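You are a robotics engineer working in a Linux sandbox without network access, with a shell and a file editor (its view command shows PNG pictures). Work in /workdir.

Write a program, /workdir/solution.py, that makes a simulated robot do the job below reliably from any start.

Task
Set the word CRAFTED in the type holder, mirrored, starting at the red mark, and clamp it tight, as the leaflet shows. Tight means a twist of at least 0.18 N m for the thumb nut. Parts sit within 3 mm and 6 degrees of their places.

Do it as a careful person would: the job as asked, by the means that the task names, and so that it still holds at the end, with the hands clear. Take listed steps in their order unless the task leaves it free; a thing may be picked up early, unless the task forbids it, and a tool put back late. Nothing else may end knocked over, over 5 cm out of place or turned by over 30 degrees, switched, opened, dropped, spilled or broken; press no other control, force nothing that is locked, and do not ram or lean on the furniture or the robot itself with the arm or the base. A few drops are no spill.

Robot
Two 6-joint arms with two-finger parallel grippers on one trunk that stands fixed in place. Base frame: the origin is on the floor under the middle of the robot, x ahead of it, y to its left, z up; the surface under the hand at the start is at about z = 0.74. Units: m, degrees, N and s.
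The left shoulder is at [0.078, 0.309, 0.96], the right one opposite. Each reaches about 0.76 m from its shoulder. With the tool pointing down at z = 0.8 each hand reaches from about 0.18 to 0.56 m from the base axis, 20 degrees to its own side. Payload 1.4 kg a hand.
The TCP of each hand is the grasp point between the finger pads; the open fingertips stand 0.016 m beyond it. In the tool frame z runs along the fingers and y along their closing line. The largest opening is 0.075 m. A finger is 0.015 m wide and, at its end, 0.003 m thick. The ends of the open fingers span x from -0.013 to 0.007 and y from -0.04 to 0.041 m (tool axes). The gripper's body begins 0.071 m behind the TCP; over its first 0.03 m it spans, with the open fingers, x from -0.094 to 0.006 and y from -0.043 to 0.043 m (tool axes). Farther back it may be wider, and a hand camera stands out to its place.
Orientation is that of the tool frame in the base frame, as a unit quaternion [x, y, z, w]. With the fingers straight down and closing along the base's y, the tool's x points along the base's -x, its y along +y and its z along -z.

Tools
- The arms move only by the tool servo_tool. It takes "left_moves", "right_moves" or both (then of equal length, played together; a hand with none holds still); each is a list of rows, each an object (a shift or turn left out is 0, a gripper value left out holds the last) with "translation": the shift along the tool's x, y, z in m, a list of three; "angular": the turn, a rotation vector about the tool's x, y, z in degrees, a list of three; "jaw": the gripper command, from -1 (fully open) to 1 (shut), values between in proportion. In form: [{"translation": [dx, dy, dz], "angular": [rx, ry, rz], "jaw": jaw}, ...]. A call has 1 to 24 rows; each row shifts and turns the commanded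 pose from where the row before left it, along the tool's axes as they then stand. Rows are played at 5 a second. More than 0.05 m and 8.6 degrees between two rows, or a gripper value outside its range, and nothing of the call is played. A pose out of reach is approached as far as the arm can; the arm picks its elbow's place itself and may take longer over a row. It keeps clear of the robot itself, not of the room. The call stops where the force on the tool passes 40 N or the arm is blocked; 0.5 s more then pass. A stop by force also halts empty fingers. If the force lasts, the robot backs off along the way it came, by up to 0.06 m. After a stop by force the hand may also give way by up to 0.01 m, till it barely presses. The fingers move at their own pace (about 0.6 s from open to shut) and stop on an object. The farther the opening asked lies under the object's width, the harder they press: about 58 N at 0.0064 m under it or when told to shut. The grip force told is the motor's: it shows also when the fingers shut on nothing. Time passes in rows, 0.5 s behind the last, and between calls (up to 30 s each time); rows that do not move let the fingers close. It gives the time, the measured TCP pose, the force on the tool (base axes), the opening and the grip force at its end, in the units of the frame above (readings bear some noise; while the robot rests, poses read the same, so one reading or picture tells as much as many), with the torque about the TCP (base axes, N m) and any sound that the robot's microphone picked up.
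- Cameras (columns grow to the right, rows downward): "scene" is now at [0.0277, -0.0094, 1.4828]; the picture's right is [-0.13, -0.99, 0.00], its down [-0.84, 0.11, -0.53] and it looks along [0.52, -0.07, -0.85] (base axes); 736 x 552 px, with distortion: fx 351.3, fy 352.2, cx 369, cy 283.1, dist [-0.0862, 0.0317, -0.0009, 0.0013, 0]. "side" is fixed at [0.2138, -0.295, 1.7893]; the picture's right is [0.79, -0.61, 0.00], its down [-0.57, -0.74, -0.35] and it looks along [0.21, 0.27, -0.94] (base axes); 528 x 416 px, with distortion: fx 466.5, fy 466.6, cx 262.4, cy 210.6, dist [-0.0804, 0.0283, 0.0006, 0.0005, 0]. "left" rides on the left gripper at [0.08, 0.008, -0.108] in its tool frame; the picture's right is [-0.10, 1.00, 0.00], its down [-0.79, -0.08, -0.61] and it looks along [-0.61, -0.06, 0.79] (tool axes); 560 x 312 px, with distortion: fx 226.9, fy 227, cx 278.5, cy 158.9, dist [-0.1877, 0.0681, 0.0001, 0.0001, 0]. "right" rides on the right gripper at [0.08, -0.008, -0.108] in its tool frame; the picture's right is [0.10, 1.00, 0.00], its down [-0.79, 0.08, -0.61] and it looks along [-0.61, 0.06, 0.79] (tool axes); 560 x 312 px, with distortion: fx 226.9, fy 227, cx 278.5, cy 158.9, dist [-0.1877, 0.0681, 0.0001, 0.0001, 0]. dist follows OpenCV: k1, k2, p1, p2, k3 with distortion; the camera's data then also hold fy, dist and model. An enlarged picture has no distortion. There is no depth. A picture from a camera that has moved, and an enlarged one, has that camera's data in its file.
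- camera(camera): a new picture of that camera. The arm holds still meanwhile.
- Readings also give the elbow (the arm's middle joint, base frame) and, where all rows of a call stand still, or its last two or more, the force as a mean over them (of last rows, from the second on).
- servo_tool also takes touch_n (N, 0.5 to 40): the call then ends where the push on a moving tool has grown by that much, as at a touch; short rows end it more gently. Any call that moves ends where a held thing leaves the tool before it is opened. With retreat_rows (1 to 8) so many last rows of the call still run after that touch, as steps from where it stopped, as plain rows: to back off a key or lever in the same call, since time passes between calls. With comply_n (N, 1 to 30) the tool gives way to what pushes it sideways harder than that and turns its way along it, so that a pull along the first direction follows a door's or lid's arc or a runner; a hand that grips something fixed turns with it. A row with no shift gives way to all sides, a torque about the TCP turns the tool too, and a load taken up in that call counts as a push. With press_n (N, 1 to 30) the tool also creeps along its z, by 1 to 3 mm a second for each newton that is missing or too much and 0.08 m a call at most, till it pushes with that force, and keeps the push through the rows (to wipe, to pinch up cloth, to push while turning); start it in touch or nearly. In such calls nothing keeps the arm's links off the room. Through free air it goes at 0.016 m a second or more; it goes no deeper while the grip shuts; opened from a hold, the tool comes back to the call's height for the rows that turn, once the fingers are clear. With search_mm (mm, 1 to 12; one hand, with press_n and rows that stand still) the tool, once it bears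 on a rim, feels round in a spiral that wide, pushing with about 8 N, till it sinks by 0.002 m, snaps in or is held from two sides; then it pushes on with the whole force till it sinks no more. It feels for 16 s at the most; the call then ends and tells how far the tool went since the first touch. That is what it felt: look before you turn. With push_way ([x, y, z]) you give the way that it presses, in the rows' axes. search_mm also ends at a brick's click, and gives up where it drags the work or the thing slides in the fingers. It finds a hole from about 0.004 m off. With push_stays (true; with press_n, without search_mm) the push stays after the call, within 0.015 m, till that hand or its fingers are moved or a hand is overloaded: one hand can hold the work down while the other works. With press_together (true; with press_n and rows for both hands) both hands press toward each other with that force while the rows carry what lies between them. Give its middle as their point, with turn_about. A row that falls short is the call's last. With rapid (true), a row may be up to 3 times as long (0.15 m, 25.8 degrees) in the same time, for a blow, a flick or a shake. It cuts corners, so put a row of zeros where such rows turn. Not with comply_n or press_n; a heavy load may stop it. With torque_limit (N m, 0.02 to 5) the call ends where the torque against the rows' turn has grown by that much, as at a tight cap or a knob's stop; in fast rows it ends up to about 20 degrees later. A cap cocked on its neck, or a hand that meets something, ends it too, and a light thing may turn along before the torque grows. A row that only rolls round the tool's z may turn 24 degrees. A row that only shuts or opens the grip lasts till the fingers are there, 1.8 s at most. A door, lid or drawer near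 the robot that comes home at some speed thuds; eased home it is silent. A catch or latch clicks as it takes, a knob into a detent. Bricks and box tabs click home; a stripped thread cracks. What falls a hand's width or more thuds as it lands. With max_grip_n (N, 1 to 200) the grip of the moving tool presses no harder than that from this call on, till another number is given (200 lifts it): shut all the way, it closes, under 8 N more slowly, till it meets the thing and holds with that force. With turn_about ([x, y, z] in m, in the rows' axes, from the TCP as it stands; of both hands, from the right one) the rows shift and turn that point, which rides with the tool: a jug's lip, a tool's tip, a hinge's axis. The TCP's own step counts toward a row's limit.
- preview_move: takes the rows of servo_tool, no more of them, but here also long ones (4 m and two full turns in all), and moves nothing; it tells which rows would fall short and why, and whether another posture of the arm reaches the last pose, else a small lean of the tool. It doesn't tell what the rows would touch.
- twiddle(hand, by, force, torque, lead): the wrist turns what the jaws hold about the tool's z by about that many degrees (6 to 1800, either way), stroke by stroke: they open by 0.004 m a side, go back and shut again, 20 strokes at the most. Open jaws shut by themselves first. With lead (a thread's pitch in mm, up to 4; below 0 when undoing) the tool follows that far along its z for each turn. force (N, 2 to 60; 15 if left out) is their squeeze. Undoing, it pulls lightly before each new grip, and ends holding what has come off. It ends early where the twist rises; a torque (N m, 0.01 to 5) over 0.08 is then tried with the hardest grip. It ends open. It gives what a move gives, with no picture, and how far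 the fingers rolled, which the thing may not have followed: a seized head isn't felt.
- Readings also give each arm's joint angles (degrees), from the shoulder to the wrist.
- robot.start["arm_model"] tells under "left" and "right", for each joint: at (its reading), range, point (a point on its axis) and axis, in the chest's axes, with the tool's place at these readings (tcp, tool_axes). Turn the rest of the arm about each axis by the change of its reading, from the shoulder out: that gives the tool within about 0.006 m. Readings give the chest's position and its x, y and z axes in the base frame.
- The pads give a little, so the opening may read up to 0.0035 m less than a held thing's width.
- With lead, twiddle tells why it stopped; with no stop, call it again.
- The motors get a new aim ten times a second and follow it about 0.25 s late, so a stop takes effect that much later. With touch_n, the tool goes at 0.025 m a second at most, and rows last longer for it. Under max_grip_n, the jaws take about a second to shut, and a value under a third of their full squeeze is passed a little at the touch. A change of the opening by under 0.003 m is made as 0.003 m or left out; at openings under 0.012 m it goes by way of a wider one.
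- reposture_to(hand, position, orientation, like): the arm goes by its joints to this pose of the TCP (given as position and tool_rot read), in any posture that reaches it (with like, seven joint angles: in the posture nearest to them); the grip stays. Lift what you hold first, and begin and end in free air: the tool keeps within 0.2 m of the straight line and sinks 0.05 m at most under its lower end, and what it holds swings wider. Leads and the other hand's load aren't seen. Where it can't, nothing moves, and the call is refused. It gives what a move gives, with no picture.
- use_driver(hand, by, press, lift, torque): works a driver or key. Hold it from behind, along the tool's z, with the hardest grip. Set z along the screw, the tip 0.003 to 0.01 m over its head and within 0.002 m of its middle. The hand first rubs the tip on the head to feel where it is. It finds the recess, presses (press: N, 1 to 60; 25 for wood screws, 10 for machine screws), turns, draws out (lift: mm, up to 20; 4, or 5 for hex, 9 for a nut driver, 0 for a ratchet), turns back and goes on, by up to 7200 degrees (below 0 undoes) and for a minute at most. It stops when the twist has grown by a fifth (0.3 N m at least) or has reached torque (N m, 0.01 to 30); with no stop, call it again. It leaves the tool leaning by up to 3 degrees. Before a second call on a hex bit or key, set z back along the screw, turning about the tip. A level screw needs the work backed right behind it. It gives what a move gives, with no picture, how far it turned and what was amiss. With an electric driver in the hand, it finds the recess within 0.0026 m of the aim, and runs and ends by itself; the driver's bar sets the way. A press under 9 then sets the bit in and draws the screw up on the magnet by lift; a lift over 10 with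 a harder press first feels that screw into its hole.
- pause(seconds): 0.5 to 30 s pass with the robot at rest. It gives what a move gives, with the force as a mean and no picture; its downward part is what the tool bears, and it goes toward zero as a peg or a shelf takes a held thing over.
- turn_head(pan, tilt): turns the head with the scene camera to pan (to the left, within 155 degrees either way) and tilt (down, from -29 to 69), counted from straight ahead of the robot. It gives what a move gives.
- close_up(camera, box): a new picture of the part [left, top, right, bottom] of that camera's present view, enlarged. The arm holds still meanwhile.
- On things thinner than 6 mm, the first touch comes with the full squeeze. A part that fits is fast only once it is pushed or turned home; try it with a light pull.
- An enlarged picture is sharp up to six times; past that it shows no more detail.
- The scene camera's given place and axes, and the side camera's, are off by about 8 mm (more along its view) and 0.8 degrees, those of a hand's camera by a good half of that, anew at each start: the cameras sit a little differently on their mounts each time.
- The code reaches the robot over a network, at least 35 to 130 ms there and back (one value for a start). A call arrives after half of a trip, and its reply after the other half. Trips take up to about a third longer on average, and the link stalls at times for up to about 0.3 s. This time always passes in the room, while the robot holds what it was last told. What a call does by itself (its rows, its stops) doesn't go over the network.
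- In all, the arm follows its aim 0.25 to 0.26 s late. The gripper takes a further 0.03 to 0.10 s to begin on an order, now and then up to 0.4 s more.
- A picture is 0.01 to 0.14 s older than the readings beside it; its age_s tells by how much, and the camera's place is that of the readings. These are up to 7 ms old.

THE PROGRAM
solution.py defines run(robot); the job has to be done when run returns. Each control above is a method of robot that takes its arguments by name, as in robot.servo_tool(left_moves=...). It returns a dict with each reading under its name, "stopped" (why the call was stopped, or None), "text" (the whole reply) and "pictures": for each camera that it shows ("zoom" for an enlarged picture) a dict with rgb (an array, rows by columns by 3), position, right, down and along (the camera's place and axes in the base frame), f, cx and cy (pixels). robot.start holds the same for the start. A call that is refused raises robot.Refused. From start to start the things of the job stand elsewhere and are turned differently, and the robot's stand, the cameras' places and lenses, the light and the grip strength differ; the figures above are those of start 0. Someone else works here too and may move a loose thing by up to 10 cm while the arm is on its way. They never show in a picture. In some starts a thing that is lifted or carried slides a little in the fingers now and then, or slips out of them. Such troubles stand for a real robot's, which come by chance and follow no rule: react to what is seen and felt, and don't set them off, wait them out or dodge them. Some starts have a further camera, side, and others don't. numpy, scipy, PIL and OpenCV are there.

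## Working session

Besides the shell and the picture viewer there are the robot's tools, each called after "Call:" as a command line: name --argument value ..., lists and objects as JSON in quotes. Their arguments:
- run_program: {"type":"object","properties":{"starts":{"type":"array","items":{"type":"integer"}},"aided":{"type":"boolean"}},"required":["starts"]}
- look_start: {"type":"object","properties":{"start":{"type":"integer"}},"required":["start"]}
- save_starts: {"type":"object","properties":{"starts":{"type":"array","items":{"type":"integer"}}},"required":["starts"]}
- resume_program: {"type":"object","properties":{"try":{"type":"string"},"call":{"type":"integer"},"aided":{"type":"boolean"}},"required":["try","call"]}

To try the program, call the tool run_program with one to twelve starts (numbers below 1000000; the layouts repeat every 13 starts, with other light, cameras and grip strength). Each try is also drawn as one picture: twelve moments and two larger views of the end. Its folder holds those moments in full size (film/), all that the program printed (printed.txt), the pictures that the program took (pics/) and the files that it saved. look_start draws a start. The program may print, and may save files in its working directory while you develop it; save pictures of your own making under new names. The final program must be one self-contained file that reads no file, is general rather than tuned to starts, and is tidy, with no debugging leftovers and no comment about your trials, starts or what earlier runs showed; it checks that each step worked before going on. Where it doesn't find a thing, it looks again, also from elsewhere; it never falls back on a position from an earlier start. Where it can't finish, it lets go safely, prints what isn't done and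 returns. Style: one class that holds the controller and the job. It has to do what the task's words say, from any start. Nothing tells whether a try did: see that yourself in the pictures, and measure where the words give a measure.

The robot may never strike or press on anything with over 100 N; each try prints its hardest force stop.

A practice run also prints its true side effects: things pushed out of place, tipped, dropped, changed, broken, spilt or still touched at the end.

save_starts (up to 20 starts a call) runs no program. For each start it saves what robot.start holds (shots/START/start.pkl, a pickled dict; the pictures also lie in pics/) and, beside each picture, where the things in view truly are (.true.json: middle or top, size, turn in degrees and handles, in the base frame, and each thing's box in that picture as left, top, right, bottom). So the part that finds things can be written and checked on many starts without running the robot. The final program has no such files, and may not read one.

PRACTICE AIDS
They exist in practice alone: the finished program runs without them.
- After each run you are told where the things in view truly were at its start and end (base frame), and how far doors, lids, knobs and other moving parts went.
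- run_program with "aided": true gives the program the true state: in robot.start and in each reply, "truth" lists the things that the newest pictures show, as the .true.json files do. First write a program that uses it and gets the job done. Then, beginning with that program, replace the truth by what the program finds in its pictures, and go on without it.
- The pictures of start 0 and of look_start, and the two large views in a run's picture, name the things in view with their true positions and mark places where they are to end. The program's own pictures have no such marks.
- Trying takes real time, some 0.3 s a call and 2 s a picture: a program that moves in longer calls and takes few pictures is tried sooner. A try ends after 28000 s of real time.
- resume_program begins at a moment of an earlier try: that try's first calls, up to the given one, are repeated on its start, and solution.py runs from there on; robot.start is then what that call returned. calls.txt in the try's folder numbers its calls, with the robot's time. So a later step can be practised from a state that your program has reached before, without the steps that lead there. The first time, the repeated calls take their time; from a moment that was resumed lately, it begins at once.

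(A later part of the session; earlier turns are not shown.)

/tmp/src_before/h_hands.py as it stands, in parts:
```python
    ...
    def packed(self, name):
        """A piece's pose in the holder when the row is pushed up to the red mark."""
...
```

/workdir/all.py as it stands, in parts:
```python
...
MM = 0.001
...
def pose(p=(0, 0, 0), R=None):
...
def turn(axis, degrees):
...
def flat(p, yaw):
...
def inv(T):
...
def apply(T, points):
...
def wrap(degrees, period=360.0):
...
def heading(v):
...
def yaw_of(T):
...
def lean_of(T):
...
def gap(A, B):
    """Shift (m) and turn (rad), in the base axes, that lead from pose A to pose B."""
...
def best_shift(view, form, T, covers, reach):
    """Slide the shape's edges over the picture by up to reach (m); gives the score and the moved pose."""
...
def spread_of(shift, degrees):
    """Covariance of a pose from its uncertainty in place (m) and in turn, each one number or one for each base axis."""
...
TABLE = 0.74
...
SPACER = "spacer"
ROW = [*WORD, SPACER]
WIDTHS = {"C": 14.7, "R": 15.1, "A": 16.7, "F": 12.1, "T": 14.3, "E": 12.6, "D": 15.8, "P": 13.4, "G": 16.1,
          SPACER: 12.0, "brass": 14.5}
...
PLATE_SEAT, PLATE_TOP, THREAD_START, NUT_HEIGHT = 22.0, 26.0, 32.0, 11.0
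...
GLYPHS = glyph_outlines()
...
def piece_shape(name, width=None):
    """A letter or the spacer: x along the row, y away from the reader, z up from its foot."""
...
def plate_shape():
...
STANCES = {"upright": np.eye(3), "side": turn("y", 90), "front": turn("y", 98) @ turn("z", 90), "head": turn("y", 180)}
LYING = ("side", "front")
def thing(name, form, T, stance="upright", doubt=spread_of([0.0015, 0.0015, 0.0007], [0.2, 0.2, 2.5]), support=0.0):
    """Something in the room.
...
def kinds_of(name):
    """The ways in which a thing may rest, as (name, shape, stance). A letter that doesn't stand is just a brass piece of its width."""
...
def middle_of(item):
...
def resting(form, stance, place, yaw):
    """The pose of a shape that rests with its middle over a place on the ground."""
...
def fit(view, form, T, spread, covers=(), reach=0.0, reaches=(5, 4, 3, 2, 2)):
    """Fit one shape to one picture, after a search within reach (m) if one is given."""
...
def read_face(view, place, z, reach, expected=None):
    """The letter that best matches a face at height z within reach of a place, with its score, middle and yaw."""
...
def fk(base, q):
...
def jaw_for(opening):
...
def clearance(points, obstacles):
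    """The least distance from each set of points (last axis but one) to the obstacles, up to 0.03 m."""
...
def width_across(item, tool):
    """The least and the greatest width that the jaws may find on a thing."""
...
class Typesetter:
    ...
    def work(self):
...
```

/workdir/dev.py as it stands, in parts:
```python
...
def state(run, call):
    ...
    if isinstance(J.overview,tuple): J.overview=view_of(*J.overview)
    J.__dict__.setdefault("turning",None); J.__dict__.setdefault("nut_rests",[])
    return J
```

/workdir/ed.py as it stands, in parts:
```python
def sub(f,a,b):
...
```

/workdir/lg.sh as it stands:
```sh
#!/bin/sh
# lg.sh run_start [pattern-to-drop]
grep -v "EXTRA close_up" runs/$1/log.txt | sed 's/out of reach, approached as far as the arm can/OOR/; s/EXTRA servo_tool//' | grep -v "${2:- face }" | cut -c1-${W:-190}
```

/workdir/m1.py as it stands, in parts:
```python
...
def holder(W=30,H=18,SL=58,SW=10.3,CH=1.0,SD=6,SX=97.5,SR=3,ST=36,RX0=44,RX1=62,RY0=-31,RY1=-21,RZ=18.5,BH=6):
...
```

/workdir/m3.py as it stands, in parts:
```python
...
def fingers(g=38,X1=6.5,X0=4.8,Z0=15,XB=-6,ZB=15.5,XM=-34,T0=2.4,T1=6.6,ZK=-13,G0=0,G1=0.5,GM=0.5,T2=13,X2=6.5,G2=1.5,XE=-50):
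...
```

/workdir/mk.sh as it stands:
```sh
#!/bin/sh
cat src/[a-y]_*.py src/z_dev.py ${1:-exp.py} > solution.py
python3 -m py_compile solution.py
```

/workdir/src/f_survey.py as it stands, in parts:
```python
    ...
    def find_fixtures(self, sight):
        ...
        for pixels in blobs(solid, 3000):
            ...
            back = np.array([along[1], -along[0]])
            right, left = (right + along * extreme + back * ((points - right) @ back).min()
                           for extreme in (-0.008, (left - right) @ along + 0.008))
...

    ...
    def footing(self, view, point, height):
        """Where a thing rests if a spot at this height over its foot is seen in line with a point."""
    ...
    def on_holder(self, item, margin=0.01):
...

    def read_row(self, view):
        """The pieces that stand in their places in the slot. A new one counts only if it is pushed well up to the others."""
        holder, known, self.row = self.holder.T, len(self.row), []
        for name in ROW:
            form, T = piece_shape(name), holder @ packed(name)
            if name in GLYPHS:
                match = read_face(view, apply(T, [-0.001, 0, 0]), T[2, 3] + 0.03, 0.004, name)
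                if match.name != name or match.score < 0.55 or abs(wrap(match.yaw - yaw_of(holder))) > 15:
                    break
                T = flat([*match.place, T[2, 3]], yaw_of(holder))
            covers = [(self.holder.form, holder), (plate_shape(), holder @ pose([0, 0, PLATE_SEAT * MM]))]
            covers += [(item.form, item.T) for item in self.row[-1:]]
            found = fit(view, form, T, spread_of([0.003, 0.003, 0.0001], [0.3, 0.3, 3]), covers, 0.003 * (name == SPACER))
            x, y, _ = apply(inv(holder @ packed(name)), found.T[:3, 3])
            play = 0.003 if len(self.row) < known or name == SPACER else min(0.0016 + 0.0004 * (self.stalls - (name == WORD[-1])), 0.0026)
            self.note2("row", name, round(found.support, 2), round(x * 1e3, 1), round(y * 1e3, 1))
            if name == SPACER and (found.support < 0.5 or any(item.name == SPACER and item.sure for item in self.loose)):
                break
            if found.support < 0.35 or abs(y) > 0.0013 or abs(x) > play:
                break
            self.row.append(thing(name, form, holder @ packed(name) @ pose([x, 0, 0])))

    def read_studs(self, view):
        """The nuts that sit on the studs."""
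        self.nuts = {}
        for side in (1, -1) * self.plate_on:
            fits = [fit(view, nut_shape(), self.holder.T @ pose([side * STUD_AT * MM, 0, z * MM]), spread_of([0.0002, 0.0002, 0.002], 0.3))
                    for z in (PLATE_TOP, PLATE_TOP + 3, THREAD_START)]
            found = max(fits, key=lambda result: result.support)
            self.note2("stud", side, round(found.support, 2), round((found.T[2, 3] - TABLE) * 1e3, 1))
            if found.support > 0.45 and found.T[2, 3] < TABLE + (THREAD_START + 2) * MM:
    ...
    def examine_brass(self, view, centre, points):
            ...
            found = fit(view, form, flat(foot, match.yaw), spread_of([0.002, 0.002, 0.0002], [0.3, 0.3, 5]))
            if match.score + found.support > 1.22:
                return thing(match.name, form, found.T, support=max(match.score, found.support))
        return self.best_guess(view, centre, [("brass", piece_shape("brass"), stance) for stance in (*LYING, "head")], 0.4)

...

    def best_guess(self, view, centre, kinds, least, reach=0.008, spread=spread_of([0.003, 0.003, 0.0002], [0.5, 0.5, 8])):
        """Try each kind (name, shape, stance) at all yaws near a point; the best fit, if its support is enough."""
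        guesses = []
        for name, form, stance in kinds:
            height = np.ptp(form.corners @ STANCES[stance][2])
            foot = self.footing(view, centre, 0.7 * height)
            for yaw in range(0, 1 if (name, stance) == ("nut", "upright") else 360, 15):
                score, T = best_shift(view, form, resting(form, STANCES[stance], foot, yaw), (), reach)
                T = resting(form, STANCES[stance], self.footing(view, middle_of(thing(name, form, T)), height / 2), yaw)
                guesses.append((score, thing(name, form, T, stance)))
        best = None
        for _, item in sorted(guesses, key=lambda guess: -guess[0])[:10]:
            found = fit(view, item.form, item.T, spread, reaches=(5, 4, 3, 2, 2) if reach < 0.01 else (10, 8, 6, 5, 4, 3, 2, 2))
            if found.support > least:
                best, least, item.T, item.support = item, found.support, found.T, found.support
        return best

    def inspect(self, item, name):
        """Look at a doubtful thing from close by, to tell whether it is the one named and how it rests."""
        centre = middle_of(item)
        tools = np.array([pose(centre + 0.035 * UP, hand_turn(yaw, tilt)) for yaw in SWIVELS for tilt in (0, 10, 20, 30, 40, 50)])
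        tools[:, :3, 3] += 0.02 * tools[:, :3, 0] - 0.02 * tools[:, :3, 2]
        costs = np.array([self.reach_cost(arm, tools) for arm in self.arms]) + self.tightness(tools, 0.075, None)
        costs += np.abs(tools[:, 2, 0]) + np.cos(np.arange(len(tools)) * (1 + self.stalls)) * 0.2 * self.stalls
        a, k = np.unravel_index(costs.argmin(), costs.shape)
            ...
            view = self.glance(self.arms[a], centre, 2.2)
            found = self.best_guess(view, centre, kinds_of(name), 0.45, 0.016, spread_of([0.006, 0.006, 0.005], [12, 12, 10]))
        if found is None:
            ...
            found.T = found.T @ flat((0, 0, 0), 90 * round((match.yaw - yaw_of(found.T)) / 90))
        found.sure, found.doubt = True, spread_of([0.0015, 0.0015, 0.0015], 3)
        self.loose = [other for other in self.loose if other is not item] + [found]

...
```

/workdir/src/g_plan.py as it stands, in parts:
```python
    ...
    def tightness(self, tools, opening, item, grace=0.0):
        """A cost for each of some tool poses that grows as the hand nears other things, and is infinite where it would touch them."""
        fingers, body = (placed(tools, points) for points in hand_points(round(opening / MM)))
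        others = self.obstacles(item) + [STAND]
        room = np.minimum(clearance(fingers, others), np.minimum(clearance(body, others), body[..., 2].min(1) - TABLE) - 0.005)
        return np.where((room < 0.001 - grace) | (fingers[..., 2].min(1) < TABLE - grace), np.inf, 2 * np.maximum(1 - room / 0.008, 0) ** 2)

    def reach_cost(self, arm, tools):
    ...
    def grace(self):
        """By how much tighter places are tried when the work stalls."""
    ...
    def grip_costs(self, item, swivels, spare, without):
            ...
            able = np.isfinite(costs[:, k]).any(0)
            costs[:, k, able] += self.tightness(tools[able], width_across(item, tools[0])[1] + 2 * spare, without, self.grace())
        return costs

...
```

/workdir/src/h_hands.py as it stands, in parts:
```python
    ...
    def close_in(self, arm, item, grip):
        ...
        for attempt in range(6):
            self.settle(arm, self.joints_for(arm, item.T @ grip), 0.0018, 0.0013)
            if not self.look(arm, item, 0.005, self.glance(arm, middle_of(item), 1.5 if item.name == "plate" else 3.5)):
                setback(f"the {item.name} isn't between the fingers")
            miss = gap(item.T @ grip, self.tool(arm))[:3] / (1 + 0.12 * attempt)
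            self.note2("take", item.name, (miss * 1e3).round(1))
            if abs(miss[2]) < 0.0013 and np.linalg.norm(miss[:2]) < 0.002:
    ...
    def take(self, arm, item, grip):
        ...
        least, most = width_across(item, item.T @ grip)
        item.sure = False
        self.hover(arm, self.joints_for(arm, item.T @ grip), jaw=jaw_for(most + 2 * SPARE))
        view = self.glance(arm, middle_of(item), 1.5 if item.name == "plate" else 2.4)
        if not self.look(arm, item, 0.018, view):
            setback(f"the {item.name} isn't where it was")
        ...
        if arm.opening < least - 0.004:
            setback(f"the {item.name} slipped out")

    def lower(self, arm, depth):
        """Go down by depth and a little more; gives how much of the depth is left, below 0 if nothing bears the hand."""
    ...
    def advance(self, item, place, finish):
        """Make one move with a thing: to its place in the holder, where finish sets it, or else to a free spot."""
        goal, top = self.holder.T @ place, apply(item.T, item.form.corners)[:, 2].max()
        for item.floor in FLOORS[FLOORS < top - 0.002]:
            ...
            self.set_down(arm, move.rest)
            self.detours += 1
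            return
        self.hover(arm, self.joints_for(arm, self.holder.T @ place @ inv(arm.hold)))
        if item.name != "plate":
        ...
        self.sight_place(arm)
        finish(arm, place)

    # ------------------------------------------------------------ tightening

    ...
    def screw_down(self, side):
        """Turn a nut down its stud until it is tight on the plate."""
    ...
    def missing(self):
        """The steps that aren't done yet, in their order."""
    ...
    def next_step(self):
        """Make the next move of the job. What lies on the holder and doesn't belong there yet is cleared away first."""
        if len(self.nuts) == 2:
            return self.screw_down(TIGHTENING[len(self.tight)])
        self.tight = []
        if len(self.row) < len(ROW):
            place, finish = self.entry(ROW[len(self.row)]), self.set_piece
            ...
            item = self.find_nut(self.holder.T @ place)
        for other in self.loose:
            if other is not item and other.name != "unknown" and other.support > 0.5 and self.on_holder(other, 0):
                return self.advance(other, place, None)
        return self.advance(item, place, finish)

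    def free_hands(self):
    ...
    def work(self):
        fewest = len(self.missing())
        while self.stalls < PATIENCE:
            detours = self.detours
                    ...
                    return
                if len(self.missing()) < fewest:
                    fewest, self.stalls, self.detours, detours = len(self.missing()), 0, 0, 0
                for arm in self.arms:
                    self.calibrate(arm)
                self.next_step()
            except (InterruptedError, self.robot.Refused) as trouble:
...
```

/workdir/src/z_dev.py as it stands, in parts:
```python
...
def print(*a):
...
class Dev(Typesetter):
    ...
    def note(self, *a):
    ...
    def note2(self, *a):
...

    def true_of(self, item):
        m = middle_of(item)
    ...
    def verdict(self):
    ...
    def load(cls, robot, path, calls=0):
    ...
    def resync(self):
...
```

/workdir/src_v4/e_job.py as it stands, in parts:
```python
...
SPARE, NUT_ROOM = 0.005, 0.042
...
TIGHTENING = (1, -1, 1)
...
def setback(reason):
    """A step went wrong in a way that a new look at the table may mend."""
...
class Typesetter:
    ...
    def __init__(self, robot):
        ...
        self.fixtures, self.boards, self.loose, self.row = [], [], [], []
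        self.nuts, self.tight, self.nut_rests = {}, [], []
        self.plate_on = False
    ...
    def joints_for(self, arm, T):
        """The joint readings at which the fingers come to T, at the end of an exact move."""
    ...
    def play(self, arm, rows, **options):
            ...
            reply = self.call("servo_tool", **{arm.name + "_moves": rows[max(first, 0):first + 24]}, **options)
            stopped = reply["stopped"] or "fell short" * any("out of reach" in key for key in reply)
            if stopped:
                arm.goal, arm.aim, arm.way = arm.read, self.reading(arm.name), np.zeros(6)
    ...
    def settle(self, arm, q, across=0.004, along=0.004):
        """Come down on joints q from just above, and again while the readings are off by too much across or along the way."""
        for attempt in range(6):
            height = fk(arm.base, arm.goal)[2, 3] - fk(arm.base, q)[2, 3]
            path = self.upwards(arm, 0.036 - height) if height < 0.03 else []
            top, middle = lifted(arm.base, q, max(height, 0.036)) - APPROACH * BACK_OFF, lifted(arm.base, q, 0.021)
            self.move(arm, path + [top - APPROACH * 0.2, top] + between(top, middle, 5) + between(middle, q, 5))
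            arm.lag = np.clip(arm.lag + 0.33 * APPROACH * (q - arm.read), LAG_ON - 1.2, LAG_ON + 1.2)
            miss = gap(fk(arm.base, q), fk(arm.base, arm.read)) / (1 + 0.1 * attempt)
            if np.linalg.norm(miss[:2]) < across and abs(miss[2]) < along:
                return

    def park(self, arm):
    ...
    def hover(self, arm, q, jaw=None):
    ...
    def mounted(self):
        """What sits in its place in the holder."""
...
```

```bash
cd /workdir && python3 - <<'EOF'
from ed import sub
# 1 leaflet's front edge
sub('f_survey.py', 'back * ((points - right) @ back).min()', 'back * (np.quantile((points - right) @ back, 0.01) - 0.003)')
# 2 plausibility
sub('f_survey.py', '''            if found.support > least:
                best, least, item.T, item.support = item, found.support, found.T, found.support
        return best
''', '''            item.T, item.support = found.T, found.support
            if found.support > least and self.has_room(item):
                best, least = item, found.support
        return best

    def has_room(self, item):
        """Whether a thing can be where it seems to be, and not inside the holder or what sits in it."""
        return clearance(middle_of(item)[None, None], [self.holder, *self.mounted()])[0] > 0.003
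''')
sub('f_survey.py', '''            if match.score + found.support > 1.22:
                return thing(match.name, form, found.T, support=max(match.score, found.support))
''', '''            letter = thing(match.name, form, found.T, support=max(match.score, found.support))
            if match.score + found.support > 1.22 and self.has_room(letter):
                return letter
''')
# 7 snap to level
sub('f_survey.py', '''        found.sure, found.doubt = True, spread_of([0.0015, 0.0015, 0.0015], 3)
''', '''        found.sure, found.doubt = True, spread_of(0.0015, 3)
        stance = STANCES[found.stance]
        level = pose(R=found.T[:3, :3] @ stance.T)
        if lean_of(level) < 9:
            foot = self.footing(view, middle_of(found), np.ptp(found.form.corners @ stance[2]) / 2)
            found.T, found.doubt = resting(found.form, stance, foot, yaw_of(level)), spread_of([0.002, 0.002, 0.001], [0.7, 0.7, 2.5])
''')
# 5 displaced pieces in the row
s=open('src/f_survey.py').read()
a=s.index('    def read_row(self, view):'); b=s.index('    def read_studs(self, view):')
s=s[:a]+'''    def read_row(self, view):
        """The pieces that stand in the slot in their order. One that is short of its place counts if the next one can push it up."""
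        holder, known, self.row = self.holder.T, len(self.row), []
        for index, name in enumerate(ROW):
            form, T = piece_shape(name), self.face_in_slot(view, name) if name in GLYPHS else holder @ packed(name)
            if T is None:
                break
            covers = [(self.holder.form, holder), (plate_shape(), holder @ pose([0, 0, PLATE_SEAT * MM]))]
            covers += [(item.form, item.T) for item in self.row[-1:]]
            found = fit(view, form, T, spread_of([0.003, 0.003, 0.0001], [0.3, 0.3, 3]), covers, 0.003 * (name == SPACER))
            x, y, _ = apply(inv(holder @ packed(name)), found.T[:3, 3])
            play = 0.003 if index < known or name == SPACER else min(0.0012 + 0.0004 * self.stalls, 0.0026)
            room = sum(WIDTHS[other] for other in ROW[index + 2:]) * MM - 0.008
            self.note2("row", name, round(found.support, 2), round(x * 1e3, 1), round(y * 1e3, 1))
            if name == SPACER and (found.support < 0.5 or any(item.name == SPACER and item.sure for item in self.loose)):
                break
            if found.support < 0.35 or abs(y) > 0.0013 or not -max(play, room) < x < 0.003:
                break
            self.row.append(thing(name, form, holder @ packed(name) @ pose([x, 0, 0])))

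    def face_in_slot(self, view, name):
        """The pose of a letter whose face shows the right way round at its place in the row, or a little short of it."""
        T = self.holder.T @ packed(name)
        for short in (0.001, 0.007):
            match = read_face(view, apply(T, [-short, 0, 0]), T[2, 3] + 0.03, 0.004, name)
            if match.name == name and match.score > 0.55 and abs(wrap(match.yaw - yaw_of(T))) < 15:
                return flat([*match.place, T[2, 3]], yaw_of(T))
        return None

'''+s[b:]
open('src/f_survey.py','w').write(s)
# 3 closed fingers must not catch a neighbour; 9 failed grips
sub('g_plan.py', '''            costs[:, k, able] += self.tightness(tools[able], width_across(item, tools[0])[1] + 2 * spare, without, self.grace())
''', '''            width = width_across(item, tools[0])[1]
            costs[:, k, able] += self.tightness(tools[able], width + 2 * spare, without, self.grace())
            if spare:
                costs[:, k, able] += np.where(np.isinf(self.tightness(tools[able], width, without, self.grace() + MM)), 8, 0)
''')
sub('g_plan.py', '''        """A cost for each of some tool poses that grows as the hand nears other things, and is infinite where it would touch them."""
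''', '''        """A cost for each of some tool poses: it grows as the hand nears other things, and where a grip has just failed."""
''')
sub('g_plan.py', '''        return np.where((room < 0.001 - grace) | (fingers[..., 2].min(1) < TABLE - grace), np.inf, 2 * np.maximum(1 - room / 0.008, 0) ** 2)
''', '''        failures = sum(np.linalg.norm((tools - T) * [1, 1, 1, 8], axis=(1, 2)) < 0.2 for T in self.failed_grips)
        touches = (room < 0.001 - grace) | (fingers[..., 2].min(1) < TABLE - grace)
        return np.where(touches, np.inf, 2 * np.maximum(1 - room / 0.008, 0) ** 2 + failures)
''')
sub('e_job.py', 'self.nuts, self.tight, self.nut_rests = {}, [], []', 'self.nuts, self.tight, self.nut_rests, self.failed_grips = {}, [], [], []')
sub('h_hands.py', '''        item.sure = False
        self.hover(arm, self.joints_for(arm, item.T @ grip), jaw=jaw_for(most + 2 * SPARE))
''', '''        item.sure = False
        self.failed_grips.append(item.T @ grip)
        self.hover(arm, self.joints_for(arm, item.T @ grip), jaw=jaw_for(most + 2 * SPARE))
''')
sub('h_hands.py', '''            setback(f"the {item.name} slipped out")
''', '''            setback(f"the {item.name} slipped out")
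        self.failed_grips = []
''')
# 8 blocked descent
sub('e_job.py', '''        """Come down on joints q from just above, and again while the readings are off by too much across or along the way."""
        for attempt in range(6):
''', '''        """Come down on joints q from just above, and again while the readings are off by too much across or along the way.

        Gives False if the hand keeps stopping short, as on something that is in its way.
        """
        short = 0
        for attempt in range(6):
''')
sub('e_job.py', '''            miss = gap(fk(arm.base, q), fk(arm.base, arm.read)) / (1 + 0.1 * attempt)
            if np.linalg.norm(miss[:2]) < across and abs(miss[2]) < along:
                return
''', '''            miss, slack = gap(fk(arm.base, q), fk(arm.base, arm.read)), 1 + 0.1 * attempt
            short = short + 1 if miss[2] > max(0.004, along * slack) else 0
            if short == 3 or np.linalg.norm(miss[:2]) < across * slack and abs(miss[2]) < along * slack:
                break
        return short < 3
''')
sub('e_job.py', '''            stopped = reply["stopped"] or "fell short" * any("out of reach" in key for key in reply)
''', '''            stopped = reply["stopped"] or "fell short" * ("out of reach" in reply["text"]) or "is in touch" * ("leant on" in reply["text"])
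''')
sub('h_hands.py', '''            self.settle(arm, self.joints_for(arm, item.T @ grip), 0.0018, 0.0013)
            if not self.look''', '''            if not self.settle(arm, self.joints_for(arm, item.T @ grip), 0.0018, 0.0013):
                setback(f"something stops the hand above the {item.name}")
            if not self.look''')
sub('h_hands.py', '''[:3] / (1 + 0.12 * attempt)
            self.note2("take"''', '''[:3] / (1 + 0.12 * attempt + 0.5 * (item.stance in LYING))
            self.note2("take"''')
# 4 strays
sub('h_hands.py', '''        """Make one move with a thing: to its place in the holder, where finish sets it, or else to a free spot."""
''', '''        """Make one move with a thing: to its place in the holder, where finish sets it, or else to a free spot. False if there is none."""
''')
sub('h_hands.py', '''            item.sure = False
            setback(f"no hand can get at the {item.name}")
''', '''            item.sure = False
            return False
''')
sub('h_hands.py', '''            self.detours += 1
            return
''', '''            self.detours += 1
            return True
''')
sub('h_hands.py', '''        finish(arm, place)
''', '''        finish(arm, place)
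        return True
''')
sub('h_hands.py', '''        if len(self.nuts) == 2:
            return self.screw_down(TIGHTENING[len(self.tight)])
''', '''        if len(self.nuts) == 2:
            self.screw_down(TIGHTENING[len(self.tight)])
            return
''')
sub('h_hands.py', '''        for other in self.loose:
            if other is not item and other.name != "unknown" and other.support > 0.5 and self.on_holder(other, 0):
                return self.advance(other, place, None)
        return self.advance(item, place, finish)
''', '''        strays = [other for other in self.loose if other is not item and other.name != "unknown" and other.support > 0.5 and self.on_holder(other, 0)]
        if not any(self.advance(other, place, None) for other in strays) and not self.advance(item, place, finish):
            setback(f"no hand can get at the {item.name}")
''')
# 6 relapses
sub('h_hands.py', '''        fewest = len(self.missing())
''', '''        """Go on step by step until a look at the table shows the job done, or too many steps in a row have brought nothing."""
        fewest, relapses = len(self.missing()), 0
''')
sub('h_hands.py', '''                if len(self.missing()) < fewest:
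                    fewest, self.stalls, self.detours, detours = len(self.missing()), 0, 0, 0
''', '''                if len(self.missing()) < fewest:
                    fewest, self.stalls, self.detours, detours = len(self.missing()), 0, 0, 0
                elif len(self.missing()) > fewest and relapses < 3:
                    fewest, relapses = len(self.missing()), relapses + 1
''')
EOF
grep -n "out of reach" runs/025_start7/calls.txt | head -2; grep -h "out of reach" runs/025_start7/log.txt | head -2 | cut -c1-200; python3 - <<'EOF'
import pickle
s=pickle.load(open('/workdir/shots/0/start.pkl','rb')); print(s['text'][:600])
EOF
sed -i 's/J.__dict__.setdefault("turning",None);/J.__dict__.setdefault("turning",None); J.__dict__.setdefault("failed_grips",[]);/' dev.py; timeout 500 python3 t_plan.py 0 3 5 6 7
```

```text
[278 t525] EXTRA servo_tool {'right hand out of reach, approached as far as the arm can': 'row 21 (row 21: the arm would meet the other arm; short by 0.032 m and 4.0 degrees)'}
[288 t553] EXTRA servo_tool {'right hand out of reach, approached as far as the arm can': 'row 18 (row 18: the arm would meet the other arm; short by 0.011 m and 1.0 degrees)', 'the left forearm leant
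t: 0.0
left_position: [0.2742, 0.4401, 0.9586]
left_tool_rot: [-0.008, 1.0, -0.001, -0.02]
left_ft_force: [0.0, 0.7, -0.2]
left_torque: [0.01, 0.0, 0.01]
left_gripper_width: 0.075
left_gripper_force: 0.0
left_joint angles: [-28.1, 7.0, 0.0, 102.5, 72.6, 91.0, -27.1]
left_elbow: [0.1062, 0.324, 1.222]
right_position: [0.3313, -0.2163, 0.9607]
right_tool_rot: [-0.003, 1.0, 0.008, 0.006]
right_ft_force: [0.0, 0.0, 0.5]
right_torque: [0.01, -0.02, -0.01]
right_gripper_width: 0.075
right_gripper_force: 0.0
right_joint angles: [14.5, 11.1, 0.0, 96.6, 71.4, 89.3, 14.2]
right_elbow: [0.1291, -0.2819, 
0 7 C:lt40e103/45 R>ls-180t30/30e46/88 R:rt15e117/73 A:lt35e104/47 F>ls-90t35/35e47/80 F:rt15e101/65 T>ls-90t15/15e55/101 T:rt15e80/62 E:lt30e119/53 D:lt30e45/55 spacer:rt30e48/70 plate:rt15e50/67 nut:rt20e124/49 [l t20 170] nut:rt15e92/81 [r t15 180]
3 7 C_front>ls-180t15/15e71/75 C_front>ls180t50/-35e97/92 C:rt15e82/70 R>ls-120t55/55e29/110 R:rt15e87/69 A:rt5e91/67 F:rt35e53/73 T:rt20e49/53 E:rt30e57/70 D>ls0t30/30e46/81 D:rt15e138/61 spacer:rt10e105/55 plate:rt40e44/74 nut:rt15e85/50 [r t15 170] nut:rt15e79/68 [r t15 180]
5 8 C>ls180t15/15e57/122 C:rt15e69/77 R>ls180t30/30e46/67 R:rt15e133/76 A:rt15e97/74 F>ls0t25/25e48/79 F:rt15e118/71 T:lt45e78/42 E_side>ls180t50/-35e143/58 E:lt45e62/47 D>rs0t45/45e36/116 D:rt10e116/59 spacer>rs-90t50/50e49/120 spacer:rt10e59/56 plate:rt20e50/75 nut:rt15e107/50 [r t20 160] nut:rt15e89/80 [r t15 180]
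6 8 C>ls-90t15/15e64/84 C:rt15e84/63 R>ls90t35/35e57/119 R:rt15e51/60 A>ls0t15/15e83/105 A:rt15e88/57 F>ls75t45/45e46/99 F:rt15e93/52 T_side>ls0t15/15e51/107 T_side>rs0t-40/45e74/67 T:rt15e66/49 E:lt40e130/46 D>ls-90t55/55e52/87 D:rt20e121/47 spacer:rt40e48/68 plate:rt20e43/60 nut:rt25e93/51 [l t30 130] nut:rt15e89/66 [r t15 180]
7 8 C>ls0t15/15e67/117 C:rt15e84/64 R>ls90t35/35e55/77 R:rt15e104/61 A:rt30e48/70 F>ls-180t45/45e48/94 F:rt15e91/55 T_front>ls-15t25/25e54/94 T_front>rs0t-40/45e133/137 T:rt15e95/51 E>ls-180t15/15e91/76 E:rt20e110/54 D>ls-180t50/50e49/71 D:rt20e138/50 spacer:rt35e50/65 plate:rt20e44/61 nut:rt25e113/51 [l t35 140] nut:rt15e89/67 [r t15 180]
```

```bash
cd /workdir && python3 - <<'EOF'
from ed import sub
sub('e_job.py', '''"fell short" * ("out of reach" in reply["text"]) or "is in touch" * ("leant on" in reply["text"])''', '''"fell short" * any("out of reach" in key for key in reply)''')
sub('e_job.py', '''            if short == 3 or np.linalg.norm(miss[:2]) < across * slack and abs(miss[2]) < along * slack:
                break
        return short < 3
''', '''            if short == 3 or "leant on" in self.reply["text"]:
                return False
            if np.linalg.norm(miss[:2]) < across * slack and abs(miss[2]) < along * slack:
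                break
        return True
''')
sub('f_survey.py', '''        found.sure, found.doubt = True, spread_of(0.0015, 3)
        stance = STANCES[found.stance]
        level = pose(R=found.T[:3, :3] @ stance.T)
        if lean_of(level) < 9:
            foot = self.footing(view, middle_of(found), np.ptp(found.form.corners @ stance[2]) / 2)
            found.T, found.doubt = resting(found.form, stance, foot, yaw_of(level)), spread_of([0.002, 0.002, 0.001], [0.7, 0.7, 2.5])
''', '''        found.sure, found.doubt, stance = True, spread_of(0.0015, 3), STANCES[found.stance]
        foot = self.footing(view, middle_of(found), np.ptp(found.form.corners @ stance[2]) / 2)
        level = resting(found.form, stance, foot, heading(found.T[:3, :3] @ stance[0]))
        if lean_of(level @ inv(found.T)) < 9 and abs(level[2, 3] - found.T[2, 3]) < 0.008:
            found.T, found.doubt = level, spread_of([0.002, 0.002, 0.001], [0.7, 0.7, 2.5])
''')
EOF
cat > exp_res.tpl <<'EOF'


class Done(Exception):
    pass


class Short(Dev):
    def survey(self):
        super().survey()
        if len(self.missing()) <= GOAL:
            raise Done


def run(robot):
    J = Short.load(robot, "STATE")
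    J.calls = 0
    J.loose, J.overview = [], None
    J.resync()
    with suppress(Done):
        J.work()
    J.verdict()
EOF
cat > mkr.sh <<'EOF'
#!/bin/sh
sed "s#GOAL#$2#; s#STATE#$1#" exp_res.tpl > exp_tmp.py && ./mk.sh exp_tmp.py
EOF
chmod +x mkr.sh; ./mkr.sh 033_start32/s557.pkl 6
```

```text
(no output)
```

Call:
resume_program --try "033_start32" --call 557 --aided true

```text
start 32: the program ran to its end; ended at 1460 s after 98 calls; force stops 0; side effects: none; picture: runs/034_start32/film.png
truly, at the start (base frame, m): type holder middle [0.519, -0.082, 0.758], turned -92.0 degrees; brass letter c middle [0.563, 0.3, 0.761], turned 112.0 degrees; brass letter r middle [0.66, 0.253, 0.755], turned -94.0 degrees; brass letter a middle [0.474, 0.161, 0.761], turned 75.0 degrees; brass letter f middle [0.66, 0.039, 0.755], turned -86.0 degrees; brass letter t middle [0.514, 0.073, 0.747], turned -155.0 degrees; brass letter e middle [0.475, 0.239, 0.761], turned -8.0 degrees; brass letter d middle [0.727, 0.157, 0.755], turned 89.0 degrees; blank spacer middle [0.647, -0.257, 0.752], turned -128.0 degrees; clamp plate middle [0.575, -0.335, 0.756], turned -90.0 degrees; thumb nut middle [0.505, -0.33, 0.751], turned 90.0 degrees; thumb nut middle [0.448, -0.132, 0.745], turned 18.0 degrees; yellow duster middle [0.541, 0.434, 0.75], its own corners [[0.682, 0.357, 0.741], [0.616, 0.542, 0.741], [0.437, 0.536, 0.743], [0.431, 0.36, 0.741]], 58% lying open; brass letter p middle [0.493, 0.195, 0.761], turned 93.0 degrees; clamp plate board middle [0.54, -0.335, 0.747], turned -90.0 degrees; brass letter g middle [0.546, 0.199, 0.761], turned -90.0 degrees
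truly, at the end (base frame, m): type holder middle [0.519, -0.082, 0.758], turned -92.0 degrees; brass letter c middle [0.518, -0.133, 0.765], turned -92.0 degrees; brass letter r middle [0.519, -0.118, 0.765], turned -92.0 degrees; brass letter a middle [0.519, -0.102, 0.765], turned -92.0 degrees; brass letter f middle [0.52, -0.087, 0.765], turned -92.0 degrees; brass letter t middle [0.52, -0.074, 0.765], turned -92.0 degrees; brass letter e middle [0.521, -0.061, 0.765], turned -92.0 degrees; brass letter d middle [0.522, -0.046, 0.765], turned -92.0 degrees; blank spacer middle [0.522, -0.032, 0.763], turned -92.0 degrees; clamp plate middle [0.575, -0.335, 0.756], turned -90.0 degrees; thumb nut middle [0.505, -0.33, 0.751], turned 90.0 degrees; thumb nut middle [0.448, -0.132, 0.745], turned 18.0 degrees; yellow duster middle [0.541, 0.434, 0.75], its own corners [[0.682, 0.357, 0.741], [0.616, 0.542, 0.741], [0.437, 0.536, 0.743], [0.431, 0.36, 0.741]], 58% lying open; clamp plate board middle [0.54, -0.335, 0.747], turned -90.0 degrees; brass letter p middle [0.494, 0.195, 0.761], turned 93.0 degrees
cpu 46; setbacks 0:  []
```

```bash
cd /workdir && W=170 ./lg.sh 034_start32 | grep -v " row [A-Z]\| plate 0" | head -50; ./mkr.sh 033_start31/s336.pkl 11
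```

```text
[5 t1222] row spacer 0.36 -2.4 -1.0
[6 t1222] survey 7 [('spacer', 's', 0.72)]
[9 t1233] advance spacer side right (array([ 0.38, -0.03]), -92) [5.0, 71.0, 50.0, 20.0, 8.0, -9.0]
[12 t1252] MOVED blank spacer [38. 27. -6.]
[15 t1260] take spacer [ 0.4 -0.9  0.4]
[31 t1290] row spacer 0.4 -2.4 -0.9
[32 t1290] survey 7 [('spacer', 's', 0.68)]
[35 t1302] advance spacer side right (array([0.38, 0.04]), -45) [25.0, 36.0, 125.0, -7.0, 44.0, -54.0]
[43 t1333] take spacer [ 0.4 -0.4  0.1]
[58 t1361] row spacer 0.38 -2.6 -1.0
[60 t1361] survey 7 []
[60 t1361] advance spacer upright right direct [51.0, 54.0, 73.0, 56.0, -24.0, 96.0]
[67 t1386] take spacer [ 2.2 -2.2  0.2]
[69 t1390] take spacer [0.9 0.2 0.4]
[81 t1420] line_up spacer [ 0.4  0.4 33.3  0.2  0.3 -0.1]
[85 t1437] line_up spacer [-1.3  1.4 17.   0.1  0.4 -0.1]
[87 t1442] line_up spacer [-0.7 -0.5 17.2  0.1  0.5  0.1]
[88 t1445] lowered 0.0002
[97 t1458] row spacer 0.67 -0.5 -0.1
[98 t1458] end c(51,1,25) r(36,1,25) a(20,1,25) f(5,1,25) t(-8,1,25) e(-21,1,25) d(-36,2,25) spacer(-50,1,23)
```

Call:
resume_program --try "033_start31" --call 336 --aided true

```text
start 31: the program ran to its end; ended at 1234 s after 245 calls; force stops 0; side effects: none; picture: runs/035_start31/film.png
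truly, at the start (base frame, m): type holder middle [0.512, -0.127, 0.758], turned -93.0 degrees; brass letter c middle [0.569, 0.169, 0.761], turned 167.0 degrees; brass letter r middle [0.648, 0.185, 0.755], turned 142.0 degrees; brass letter a middle [0.421, -0.073, 0.755], turned -94.0 degrees; brass letter f middle [0.598, 0.062, 0.761], turned -22.0 degrees; brass letter t middle [0.541, 0.028, 0.761], turned -80.0 degrees; brass letter e middle [0.437, 0.169, 0.746], turned -5.0 degrees; brass letter d middle [0.65, 0.005, 0.755], turned 57.0 degrees; blank spacer middle [0.712, -0.459, 0.752], turned 90.0 degrees; clamp plate middle [0.572, -0.387, 0.756], turned -89.0 degrees; thumb nut middle [0.502, -0.383, 0.751], turned 91.0 degrees; thumb nut middle [0.439, -0.204, 0.745], turned 155.0 degrees; yellow duster middle [0.541, 0.384, 0.75], its own corners [[0.682, 0.307, 0.741], [0.617, 0.492, 0.741], [0.438, 0.486, 0.743], [0.431, 0.309, 0.741]], 58% lying open; clamp plate board middle [0.537, -0.387, 0.747], turned -89.0 degrees; brass letter p middle [0.479, 0.116, 0.761], turned 87.0 degrees; brass letter g middle [0.532, 0.115, 0.761], turned -96.0 degrees
truly, at the end (base frame, m): type holder middle [0.512, -0.127, 0.758], turned -93.0 degrees; brass letter c middle [0.511, -0.178, 0.765], turned -93.0 degrees; brass letter r middle [0.512, -0.163, 0.765], turned -93.0 degrees; brass letter a middle [0.513, -0.147, 0.765], turned -93.0 degrees; brass letter f middle [0.598, 0.062, 0.761], turned -22.0 degrees; brass letter t middle [0.541, 0.028, 0.761], turned -81.0 degrees; brass letter e middle [0.35, 0.014, 0.755], turned 63.0 degrees; brass letter d middle [0.65, 0.005, 0.755], turned 57.0 degrees; blank spacer middle [0.712, -0.459, 0.752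], turned 90.0 degrees; clamp plate middle [0.572, -0.387, 0.756], turned -89.0 degrees; thumb nut middle [0.502, -0.383, 0.751], turned 91.0 degrees; thumb nut middle [0.439, -0.204, 0.745], turned 155.0 degrees; clamp plate board middle [0.537, -0.387, 0.747], turned -89.0 degrees; yellow duster middle [0.541, 0.384, 0.75], its own corners [[0.682, 0.307, 0.741], [0.617, 0.492, 0.741], [0.438, 0.486, 0.743], [0.431, 0.309, 0.741]], 58% lying open
cpu 190; setbacks 6: the brass isn't where it was x2; the A is not to be seen x1; the brass isn't between the fingers x1; something stops the hand above the brass x1; the grip on the brass is wrong x1 []
```

```bash
cd /workdir && W=170 ./lg.sh 035_start31 | grep -v " plate 0" | head -60
```

```text
[9 t632] survey 12 [('brass', 's', 0.48)]
[12 t648] advance brass front right (array([0.36, 0.17]), -30) [19.0, 48.0, 82.0, 37.0, 10.0, -53.0]
[15 t664] look r brass FAIL 0.98 14 item [0. 0. 0. 0. 0. 0.] tool [0. 0. 0. 0. 0. 0.]
Looking again, as the brass isn't where it was.
[22 t670] survey 12 [('brass', 's', 0.47)]
Looking again, as the A is not to be seen.
[79 t828] survey 12 [('brass', 's', 0.46)]
[82 t842] advance brass front right (array([ 0.36, -0.24]), -79) [31.0, 36.0, 127.0, -37.0, -30.0, 24.0]
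[85 t858] look r brass ok 0.51 275 item [-0.4  1.   0.5 -5.2 -3.  -3.8] tool [  1.3 -11.9  -6.9  -0.5   0.9  -0.6]
[92 t882] look r brass FAIL 0.37 191 item [0. 0. 0. 0. 0. 0.] tool [0. 0. 0. 0. 0. 0.]
Looking again, as the brass isn't between the fingers.
[98 t889] survey 12 [('brass', 's', 0.48)]
[102 t903] advance brass front right (array([ 0.34, -0.09]), 149) [21.0, 49.0, 78.0, 40.0, 11.0, -61.0]
[112 t944] take brass [-1.8 -3.3  5.6]
Looking again, as something stops the hand above the brass.
[122 t962] survey 12 [('brass', 'h', 0.41)]
[127 t981] advance brass side right (array([ 0.38, -0.06]), -72) [20.0, 50.0, 78.0, 40.0, 17.0, -71.0]
[134 t1009] take brass [ 1.  -1.9  0.3]
[136 t1013] take brass [0.5 0.4 0.8]
[137 t1016] opening 0.0 0.0095 0.0362
Looking again, as the grip on the brass is wrong.
[144 t1022] survey 12 [('brass', 's', 0.41)]
[148 t1038] advance brass front right (array([ 0.34, -0.09]), 150) [25.0, 53.0, 71.0, 47.0, 2.0, -63.0]
[151 t1053] look r brass FAIL 0.68 23 item [0. 0. 0. 0. 0. 0.] tool [0. 0. 0. 0. 0. 0.]
Looking again, as the brass isn't where it was.
[160 t1059] survey 12 [('brass', 's', 0.4), ('unknown', 'u', 0.0)]
[164 t1077] advance brass side right (array([ 0.38, -0.06]), -79) [16.0, 47.0, 84.0, 35.0, 27.0, -72.0]
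[167 t1092] MOVED brass letter a [ 96. -59.  12.]
[169 t1096] take brass [-0.2 -0.1  1.1]
[188 t1123] survey 12 [('brass', 's', 0.67)]
[191 t1136] advance brass side right (array([ 0.35, -0.24]), -75) [18.0, 37.0, 118.0, 15.0, 47.0, -84.0]
[196 t1154] take brass [-0.1 -0.   0.1]
[201 t1163] held brass ok 0.61 [-6.7 -0.1 -4.   0.1 16.  -0.4]
[213 t1179] survey 12 []
[213 t1179] advance A upright right direct [10.0, 20.0, 132.0, 23.0, 13.0, -94.0]
[219 t1195] take A [ 1.  -1.8  1.3]
[221 t1198] take A [-0.  -0.1 -0.5]
[230 t1214] line_up A [ 0.8  0.2 15.9  0.3  0.2  0.3]
[231 t1217] lowered 0.0002
[242 t1232] row A 0.73 -0.4 0.1
[245 t1232] end c(51,2,25) r(36,2,25) a(20,2,25)
```

```bash
cd /workdir && python3 - <<'EOF'
from ed import sub
sub('f_survey.py', '''    def best_guess(self, view, centre, kinds, least, reach=0.008, spread=spread_of([0.003, 0.003, 0.0002], [0.5, 0.5, 8])):
        """Try each kind (name, shape, stance) at all yaws near a point; the best fit, if its support is enough."""
        guesses = []
        for name, form, stance in kinds:
            height = np.ptp(form.corners @ STANCES[stance][2])
            foot = self.footing(view, centre, 0.7 * height)
            for yaw in range(0, 1 if (name, stance) == ("nut", "upright") else 360, 15):
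                score, T = best_shift(view, form, resting(form, STANCES[stance], foot, yaw), (), reach)
                T = resting(form, STANCES[stance], self.footing(view, middle_of(thing(name, form, T)), height / 2), yaw)
                guesses.append((score, thing(name, form, T, stance)))
        best = None
        for _, item in sorted(guesses, key=lambda guess: -guess[0])[:10]:
            found = fit(view, item.form, item.T, spread, reaches=(5, 4, 3, 2, 2) if reach < 0.01 else (10, 8, 6, 5, 4, 3, 2, 2))
''', '''    def best_guess(self, view, centre, kinds, least, nearby=False, leans=(0,)):
        """Try each kind (name, shape, stance) at all yaws near a point; the best fit, if its support is enough.

        From nearby the search is wider and the thing's tilt is fitted too. What lies may be tried at further leans.
        """
        spread = spread_of([0.006, 0.006, 0.005], [12, 12, 10]) if nearby else spread_of([0.003, 0.003, 0.0002], [0.5, 0.5, 8])
        guesses = []
        for name, form, stance in kinds:
            for lean in leans if stance in LYING else (0,):
                R = turn("y", lean) @ STANCES[stance]
                height = np.ptp(form.corners @ R[2])
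                foot = self.footing(view, centre, 0.7 * height)
                for yaw in range(0, 1 if (name, stance) == ("nut", "upright") else 360, 15):
                    score, T = best_shift(view, form, resting(form, R, foot, yaw), (), 0.016 if nearby else 0.008)
                    T = resting(form, R, self.footing(view, middle_of(thing(name, form, T)), height / 2), yaw)
                    guesses.append((score, thing(name, form, T, stance)))
        best = None
        for _, item in sorted(guesses, key=lambda guess: -guess[0])[:10 * len(leans)]:
            found = fit(view, item.form, item.T, spread, reaches=(10, 8, 6, 5, 4, 3, 2, 2) if nearby else (5, 4, 3, 2, 2))
''')
sub('f_survey.py', '''kinds_of(name), 0.45, 0.016, spread_of([0.006, 0.006, 0.005], [12, 12, 10]))''', '''kinds_of(name), 0.45, True, (0, -45, 45) if self.on_holder(item) else (0,))''')
sub('z_dev.py', '''    def true_of(self, item):''', '''    def inspect(self, item, name):
        super().inspect(item, name)
        new = self.loose[-1]
        t = self.true_of(new)
        self.note("inspected", name, new.name, new.stance, round(new.support, 2), "lean", round(lean_of(new.T)), round(middle_of(new)[2], 3), t and (t["name"][-8:], t["centre"][2], t.get("tilt")))

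    def true_of(self, item):''')
EOF
./mkr.sh 033_start31/s336.pkl 11
```

```text
(no output)
```

Call:
resume_program --try "033_start31" --call 336 --aided true

```text
start 31: the program ran to its end; ended at 1058 s after 182 calls; force stops 0; side effects: none; picture: runs/036_start31/film.png
truly, at the start (base frame, m): type holder middle [0.512, -0.127, 0.758], turned -93.0 degrees; brass letter c middle [0.569, 0.169, 0.761], turned 167.0 degrees; brass letter r middle [0.648, 0.185, 0.755], turned 142.0 degrees; brass letter a middle [0.421, -0.073, 0.755], turned -94.0 degrees; brass letter f middle [0.598, 0.062, 0.761], turned -22.0 degrees; brass letter t middle [0.541, 0.028, 0.761], turned -80.0 degrees; brass letter e middle [0.437, 0.169, 0.746], turned -5.0 degrees; brass letter d middle [0.65, 0.005, 0.755], turned 57.0 degrees; blank spacer middle [0.712, -0.459, 0.752], turned 90.0 degrees; clamp plate middle [0.572, -0.387, 0.756], turned -89.0 degrees; thumb nut middle [0.502, -0.383, 0.751], turned 91.0 degrees; thumb nut middle [0.439, -0.204, 0.745], turned 155.0 degrees; yellow duster middle [0.541, 0.384, 0.75], its own corners [[0.682, 0.307, 0.741], [0.617, 0.492, 0.741], [0.438, 0.486, 0.743], [0.431, 0.309, 0.741]], 58% lying open; clamp plate board middle [0.537, -0.387, 0.747], turned -89.0 degrees; brass letter p middle [0.479, 0.116, 0.761], turned 87.0 degrees; brass letter g middle [0.532, 0.115, 0.761], turned -96.0 degrees
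truly, at the end (base frame, m): type holder middle [0.512, -0.127, 0.758], turned -93.0 degrees; brass letter c middle [0.511, -0.178, 0.765], turned -93.0 degrees; brass letter r middle [0.512, -0.163, 0.765], turned -92.0 degrees; brass letter a middle [0.512, -0.147, 0.765], turned -92.0 degrees; brass letter f middle [0.598, 0.062, 0.761], turned -22.0 degrees; brass letter t middle [0.541, 0.028, 0.761], turned -81.0 degrees; brass letter e middle [0.35, 0.014, 0.755], turned 63.0 degrees; brass letter d middle [0.65, 0.005, 0.755], turned 57.0 degrees; blank spacer middle [0.712, -0.459, 0.752], turned 90.0 degrees; clamp plate middle [0.572, -0.387, 0.756], turned -89.0 degrees; thumb nut middle [0.502, -0.383, 0.751], turned 91.0 degrees; thumb nut middle [0.439, -0.204, 0.745], turned 155.0 degrees; clamp plate board middle [0.537, -0.387, 0.747], turned -89.0 degrees; yellow duster middle [0.541, 0.384, 0.75], its own corners [[0.682, 0.307, 0.741], [0.617, 0.492, 0.741], [0.438, 0.486, 0.743], [0.431, 0.309, 0.741]], 58% lying open
cpu 118; setbacks 3: the grip on the brass is wrong x2; the left arm stopped in row 1 (left hand): the held thing left the tool; the commanded pose is now the measured one x1 []
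```

```bash
cd /workdir && W=170 ./lg.sh 036_start31 | grep -v " plate 0" | head -40
```

```text
[9 t632] survey 12 [('brass', 'h', 0.41)]
[12 t648] inspected A brass side 0.88 lean 47 0.768 ('e holder', 0.758, 0)
[12 t648] advance brass side right (array([0.35, 0.23]), 75) [26.0, 41.0, 113.0, -26.0, -24.0, 21.0]
[17 t677] take brass [ 0.2 -0.4  1.2]
[18 t680] opening 0.0093 0.0137 0.0187
Looking again, as the grip on the brass is wrong.
[27 t689] survey 12 [('brass', 's', 0.48), ('unknown', 'u', 0.0)]
[30 t702] inspected A brass side 0.89 lean 47 0.769 ('e holder', 0.758, 0)
[30 t702] advance brass side right (array([0.35, 0.27]), 106) [26.0, 41.0, 113.0, -25.0, -24.0, 22.0]
[35 t733] take brass [1.2 0.7 1.7]
[37 t737] take brass [1.  0.2 0.4]
[38 t740] opening 0.0 0.014 0.019
Looking again, as the grip on the brass is wrong.
[48 t749] survey 12 [('brass', 's', 0.48)]
[51 t761] inspected A brass side 0.77 lean 47 0.769 ('e holder', 0.758, 0)
[51 t761] advance brass side right (array([0.34, 0.19]), 61) [26.0, 41.0, 113.0, -25.0, -24.0, 22.0]
[56 t792] take brass [0.7 0.2 1.6]
[58 t796] take brass [ 0.4 -0.1  0.1]
[77 t823] survey 12 [('brass', 's', 0.59)]
[80 t835] inspected A brass side 0.81 lean 90 0.748 ('letter a', 0.748, 90)
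[80 t835] advance brass side left (array([ 0.32, -0.16]), -60) [2.0, 50.0, 103.0, 46.0, -30.0, -53.0]
[83 t849] MOVED brass letter a [-66. 260.  -7.]
[85 t852] take brass [ 0.6  0.3 -0.3]
[90 t859] STOP servo_tool stopped in row 1 (left hand): the held thing left the tool; the commanded pose is now the measured one
Looking again, as the left arm stopped in row 1 (left hand): the held thing left the tool; the commanded pose is now the measured one.
[101 t867] survey 12 [('brass', 'f', 0.58)]
[104 t879] inspected A brass front 0.72 lean 98 0.75 ('letter a', 0.749, 98)
[104 t879] advance brass front left (array([ 0.35, -0.08]), -45) [23.0, 36.0, 141.0, 10.0, -40.0, -76.0]
[111 t906] take brass [-0.5  0.3  2.5]
[118 t928] take brass [-1.6 -0.1  2. ]
[120 t931] take brass [-0.6 -0.5  0.5]
[140 t964] survey 12 [('unknown', 'u', 0.0)]
[140 t964] advance A upright right direct [38.0, 31.0, 115.0, 27.0, -17.0, 84.0]
[147 t986] take A [-2.  -0.1  0.6]
[151 t997] take A [-1.8 -0.9 -0.5]
[155 t1008] take A [0.4 0.1 0.2]
[168 t1040] line_up A [ 1.1 -0.6 16.1  0.4  0.5  0.3]
[169 t1043] lowered -0.0008
[179 t1055] row A 0.75 -0.5 0.0
[182 t1055] end c(51,2,25) r(36,2,25) a(20,1,25)
```

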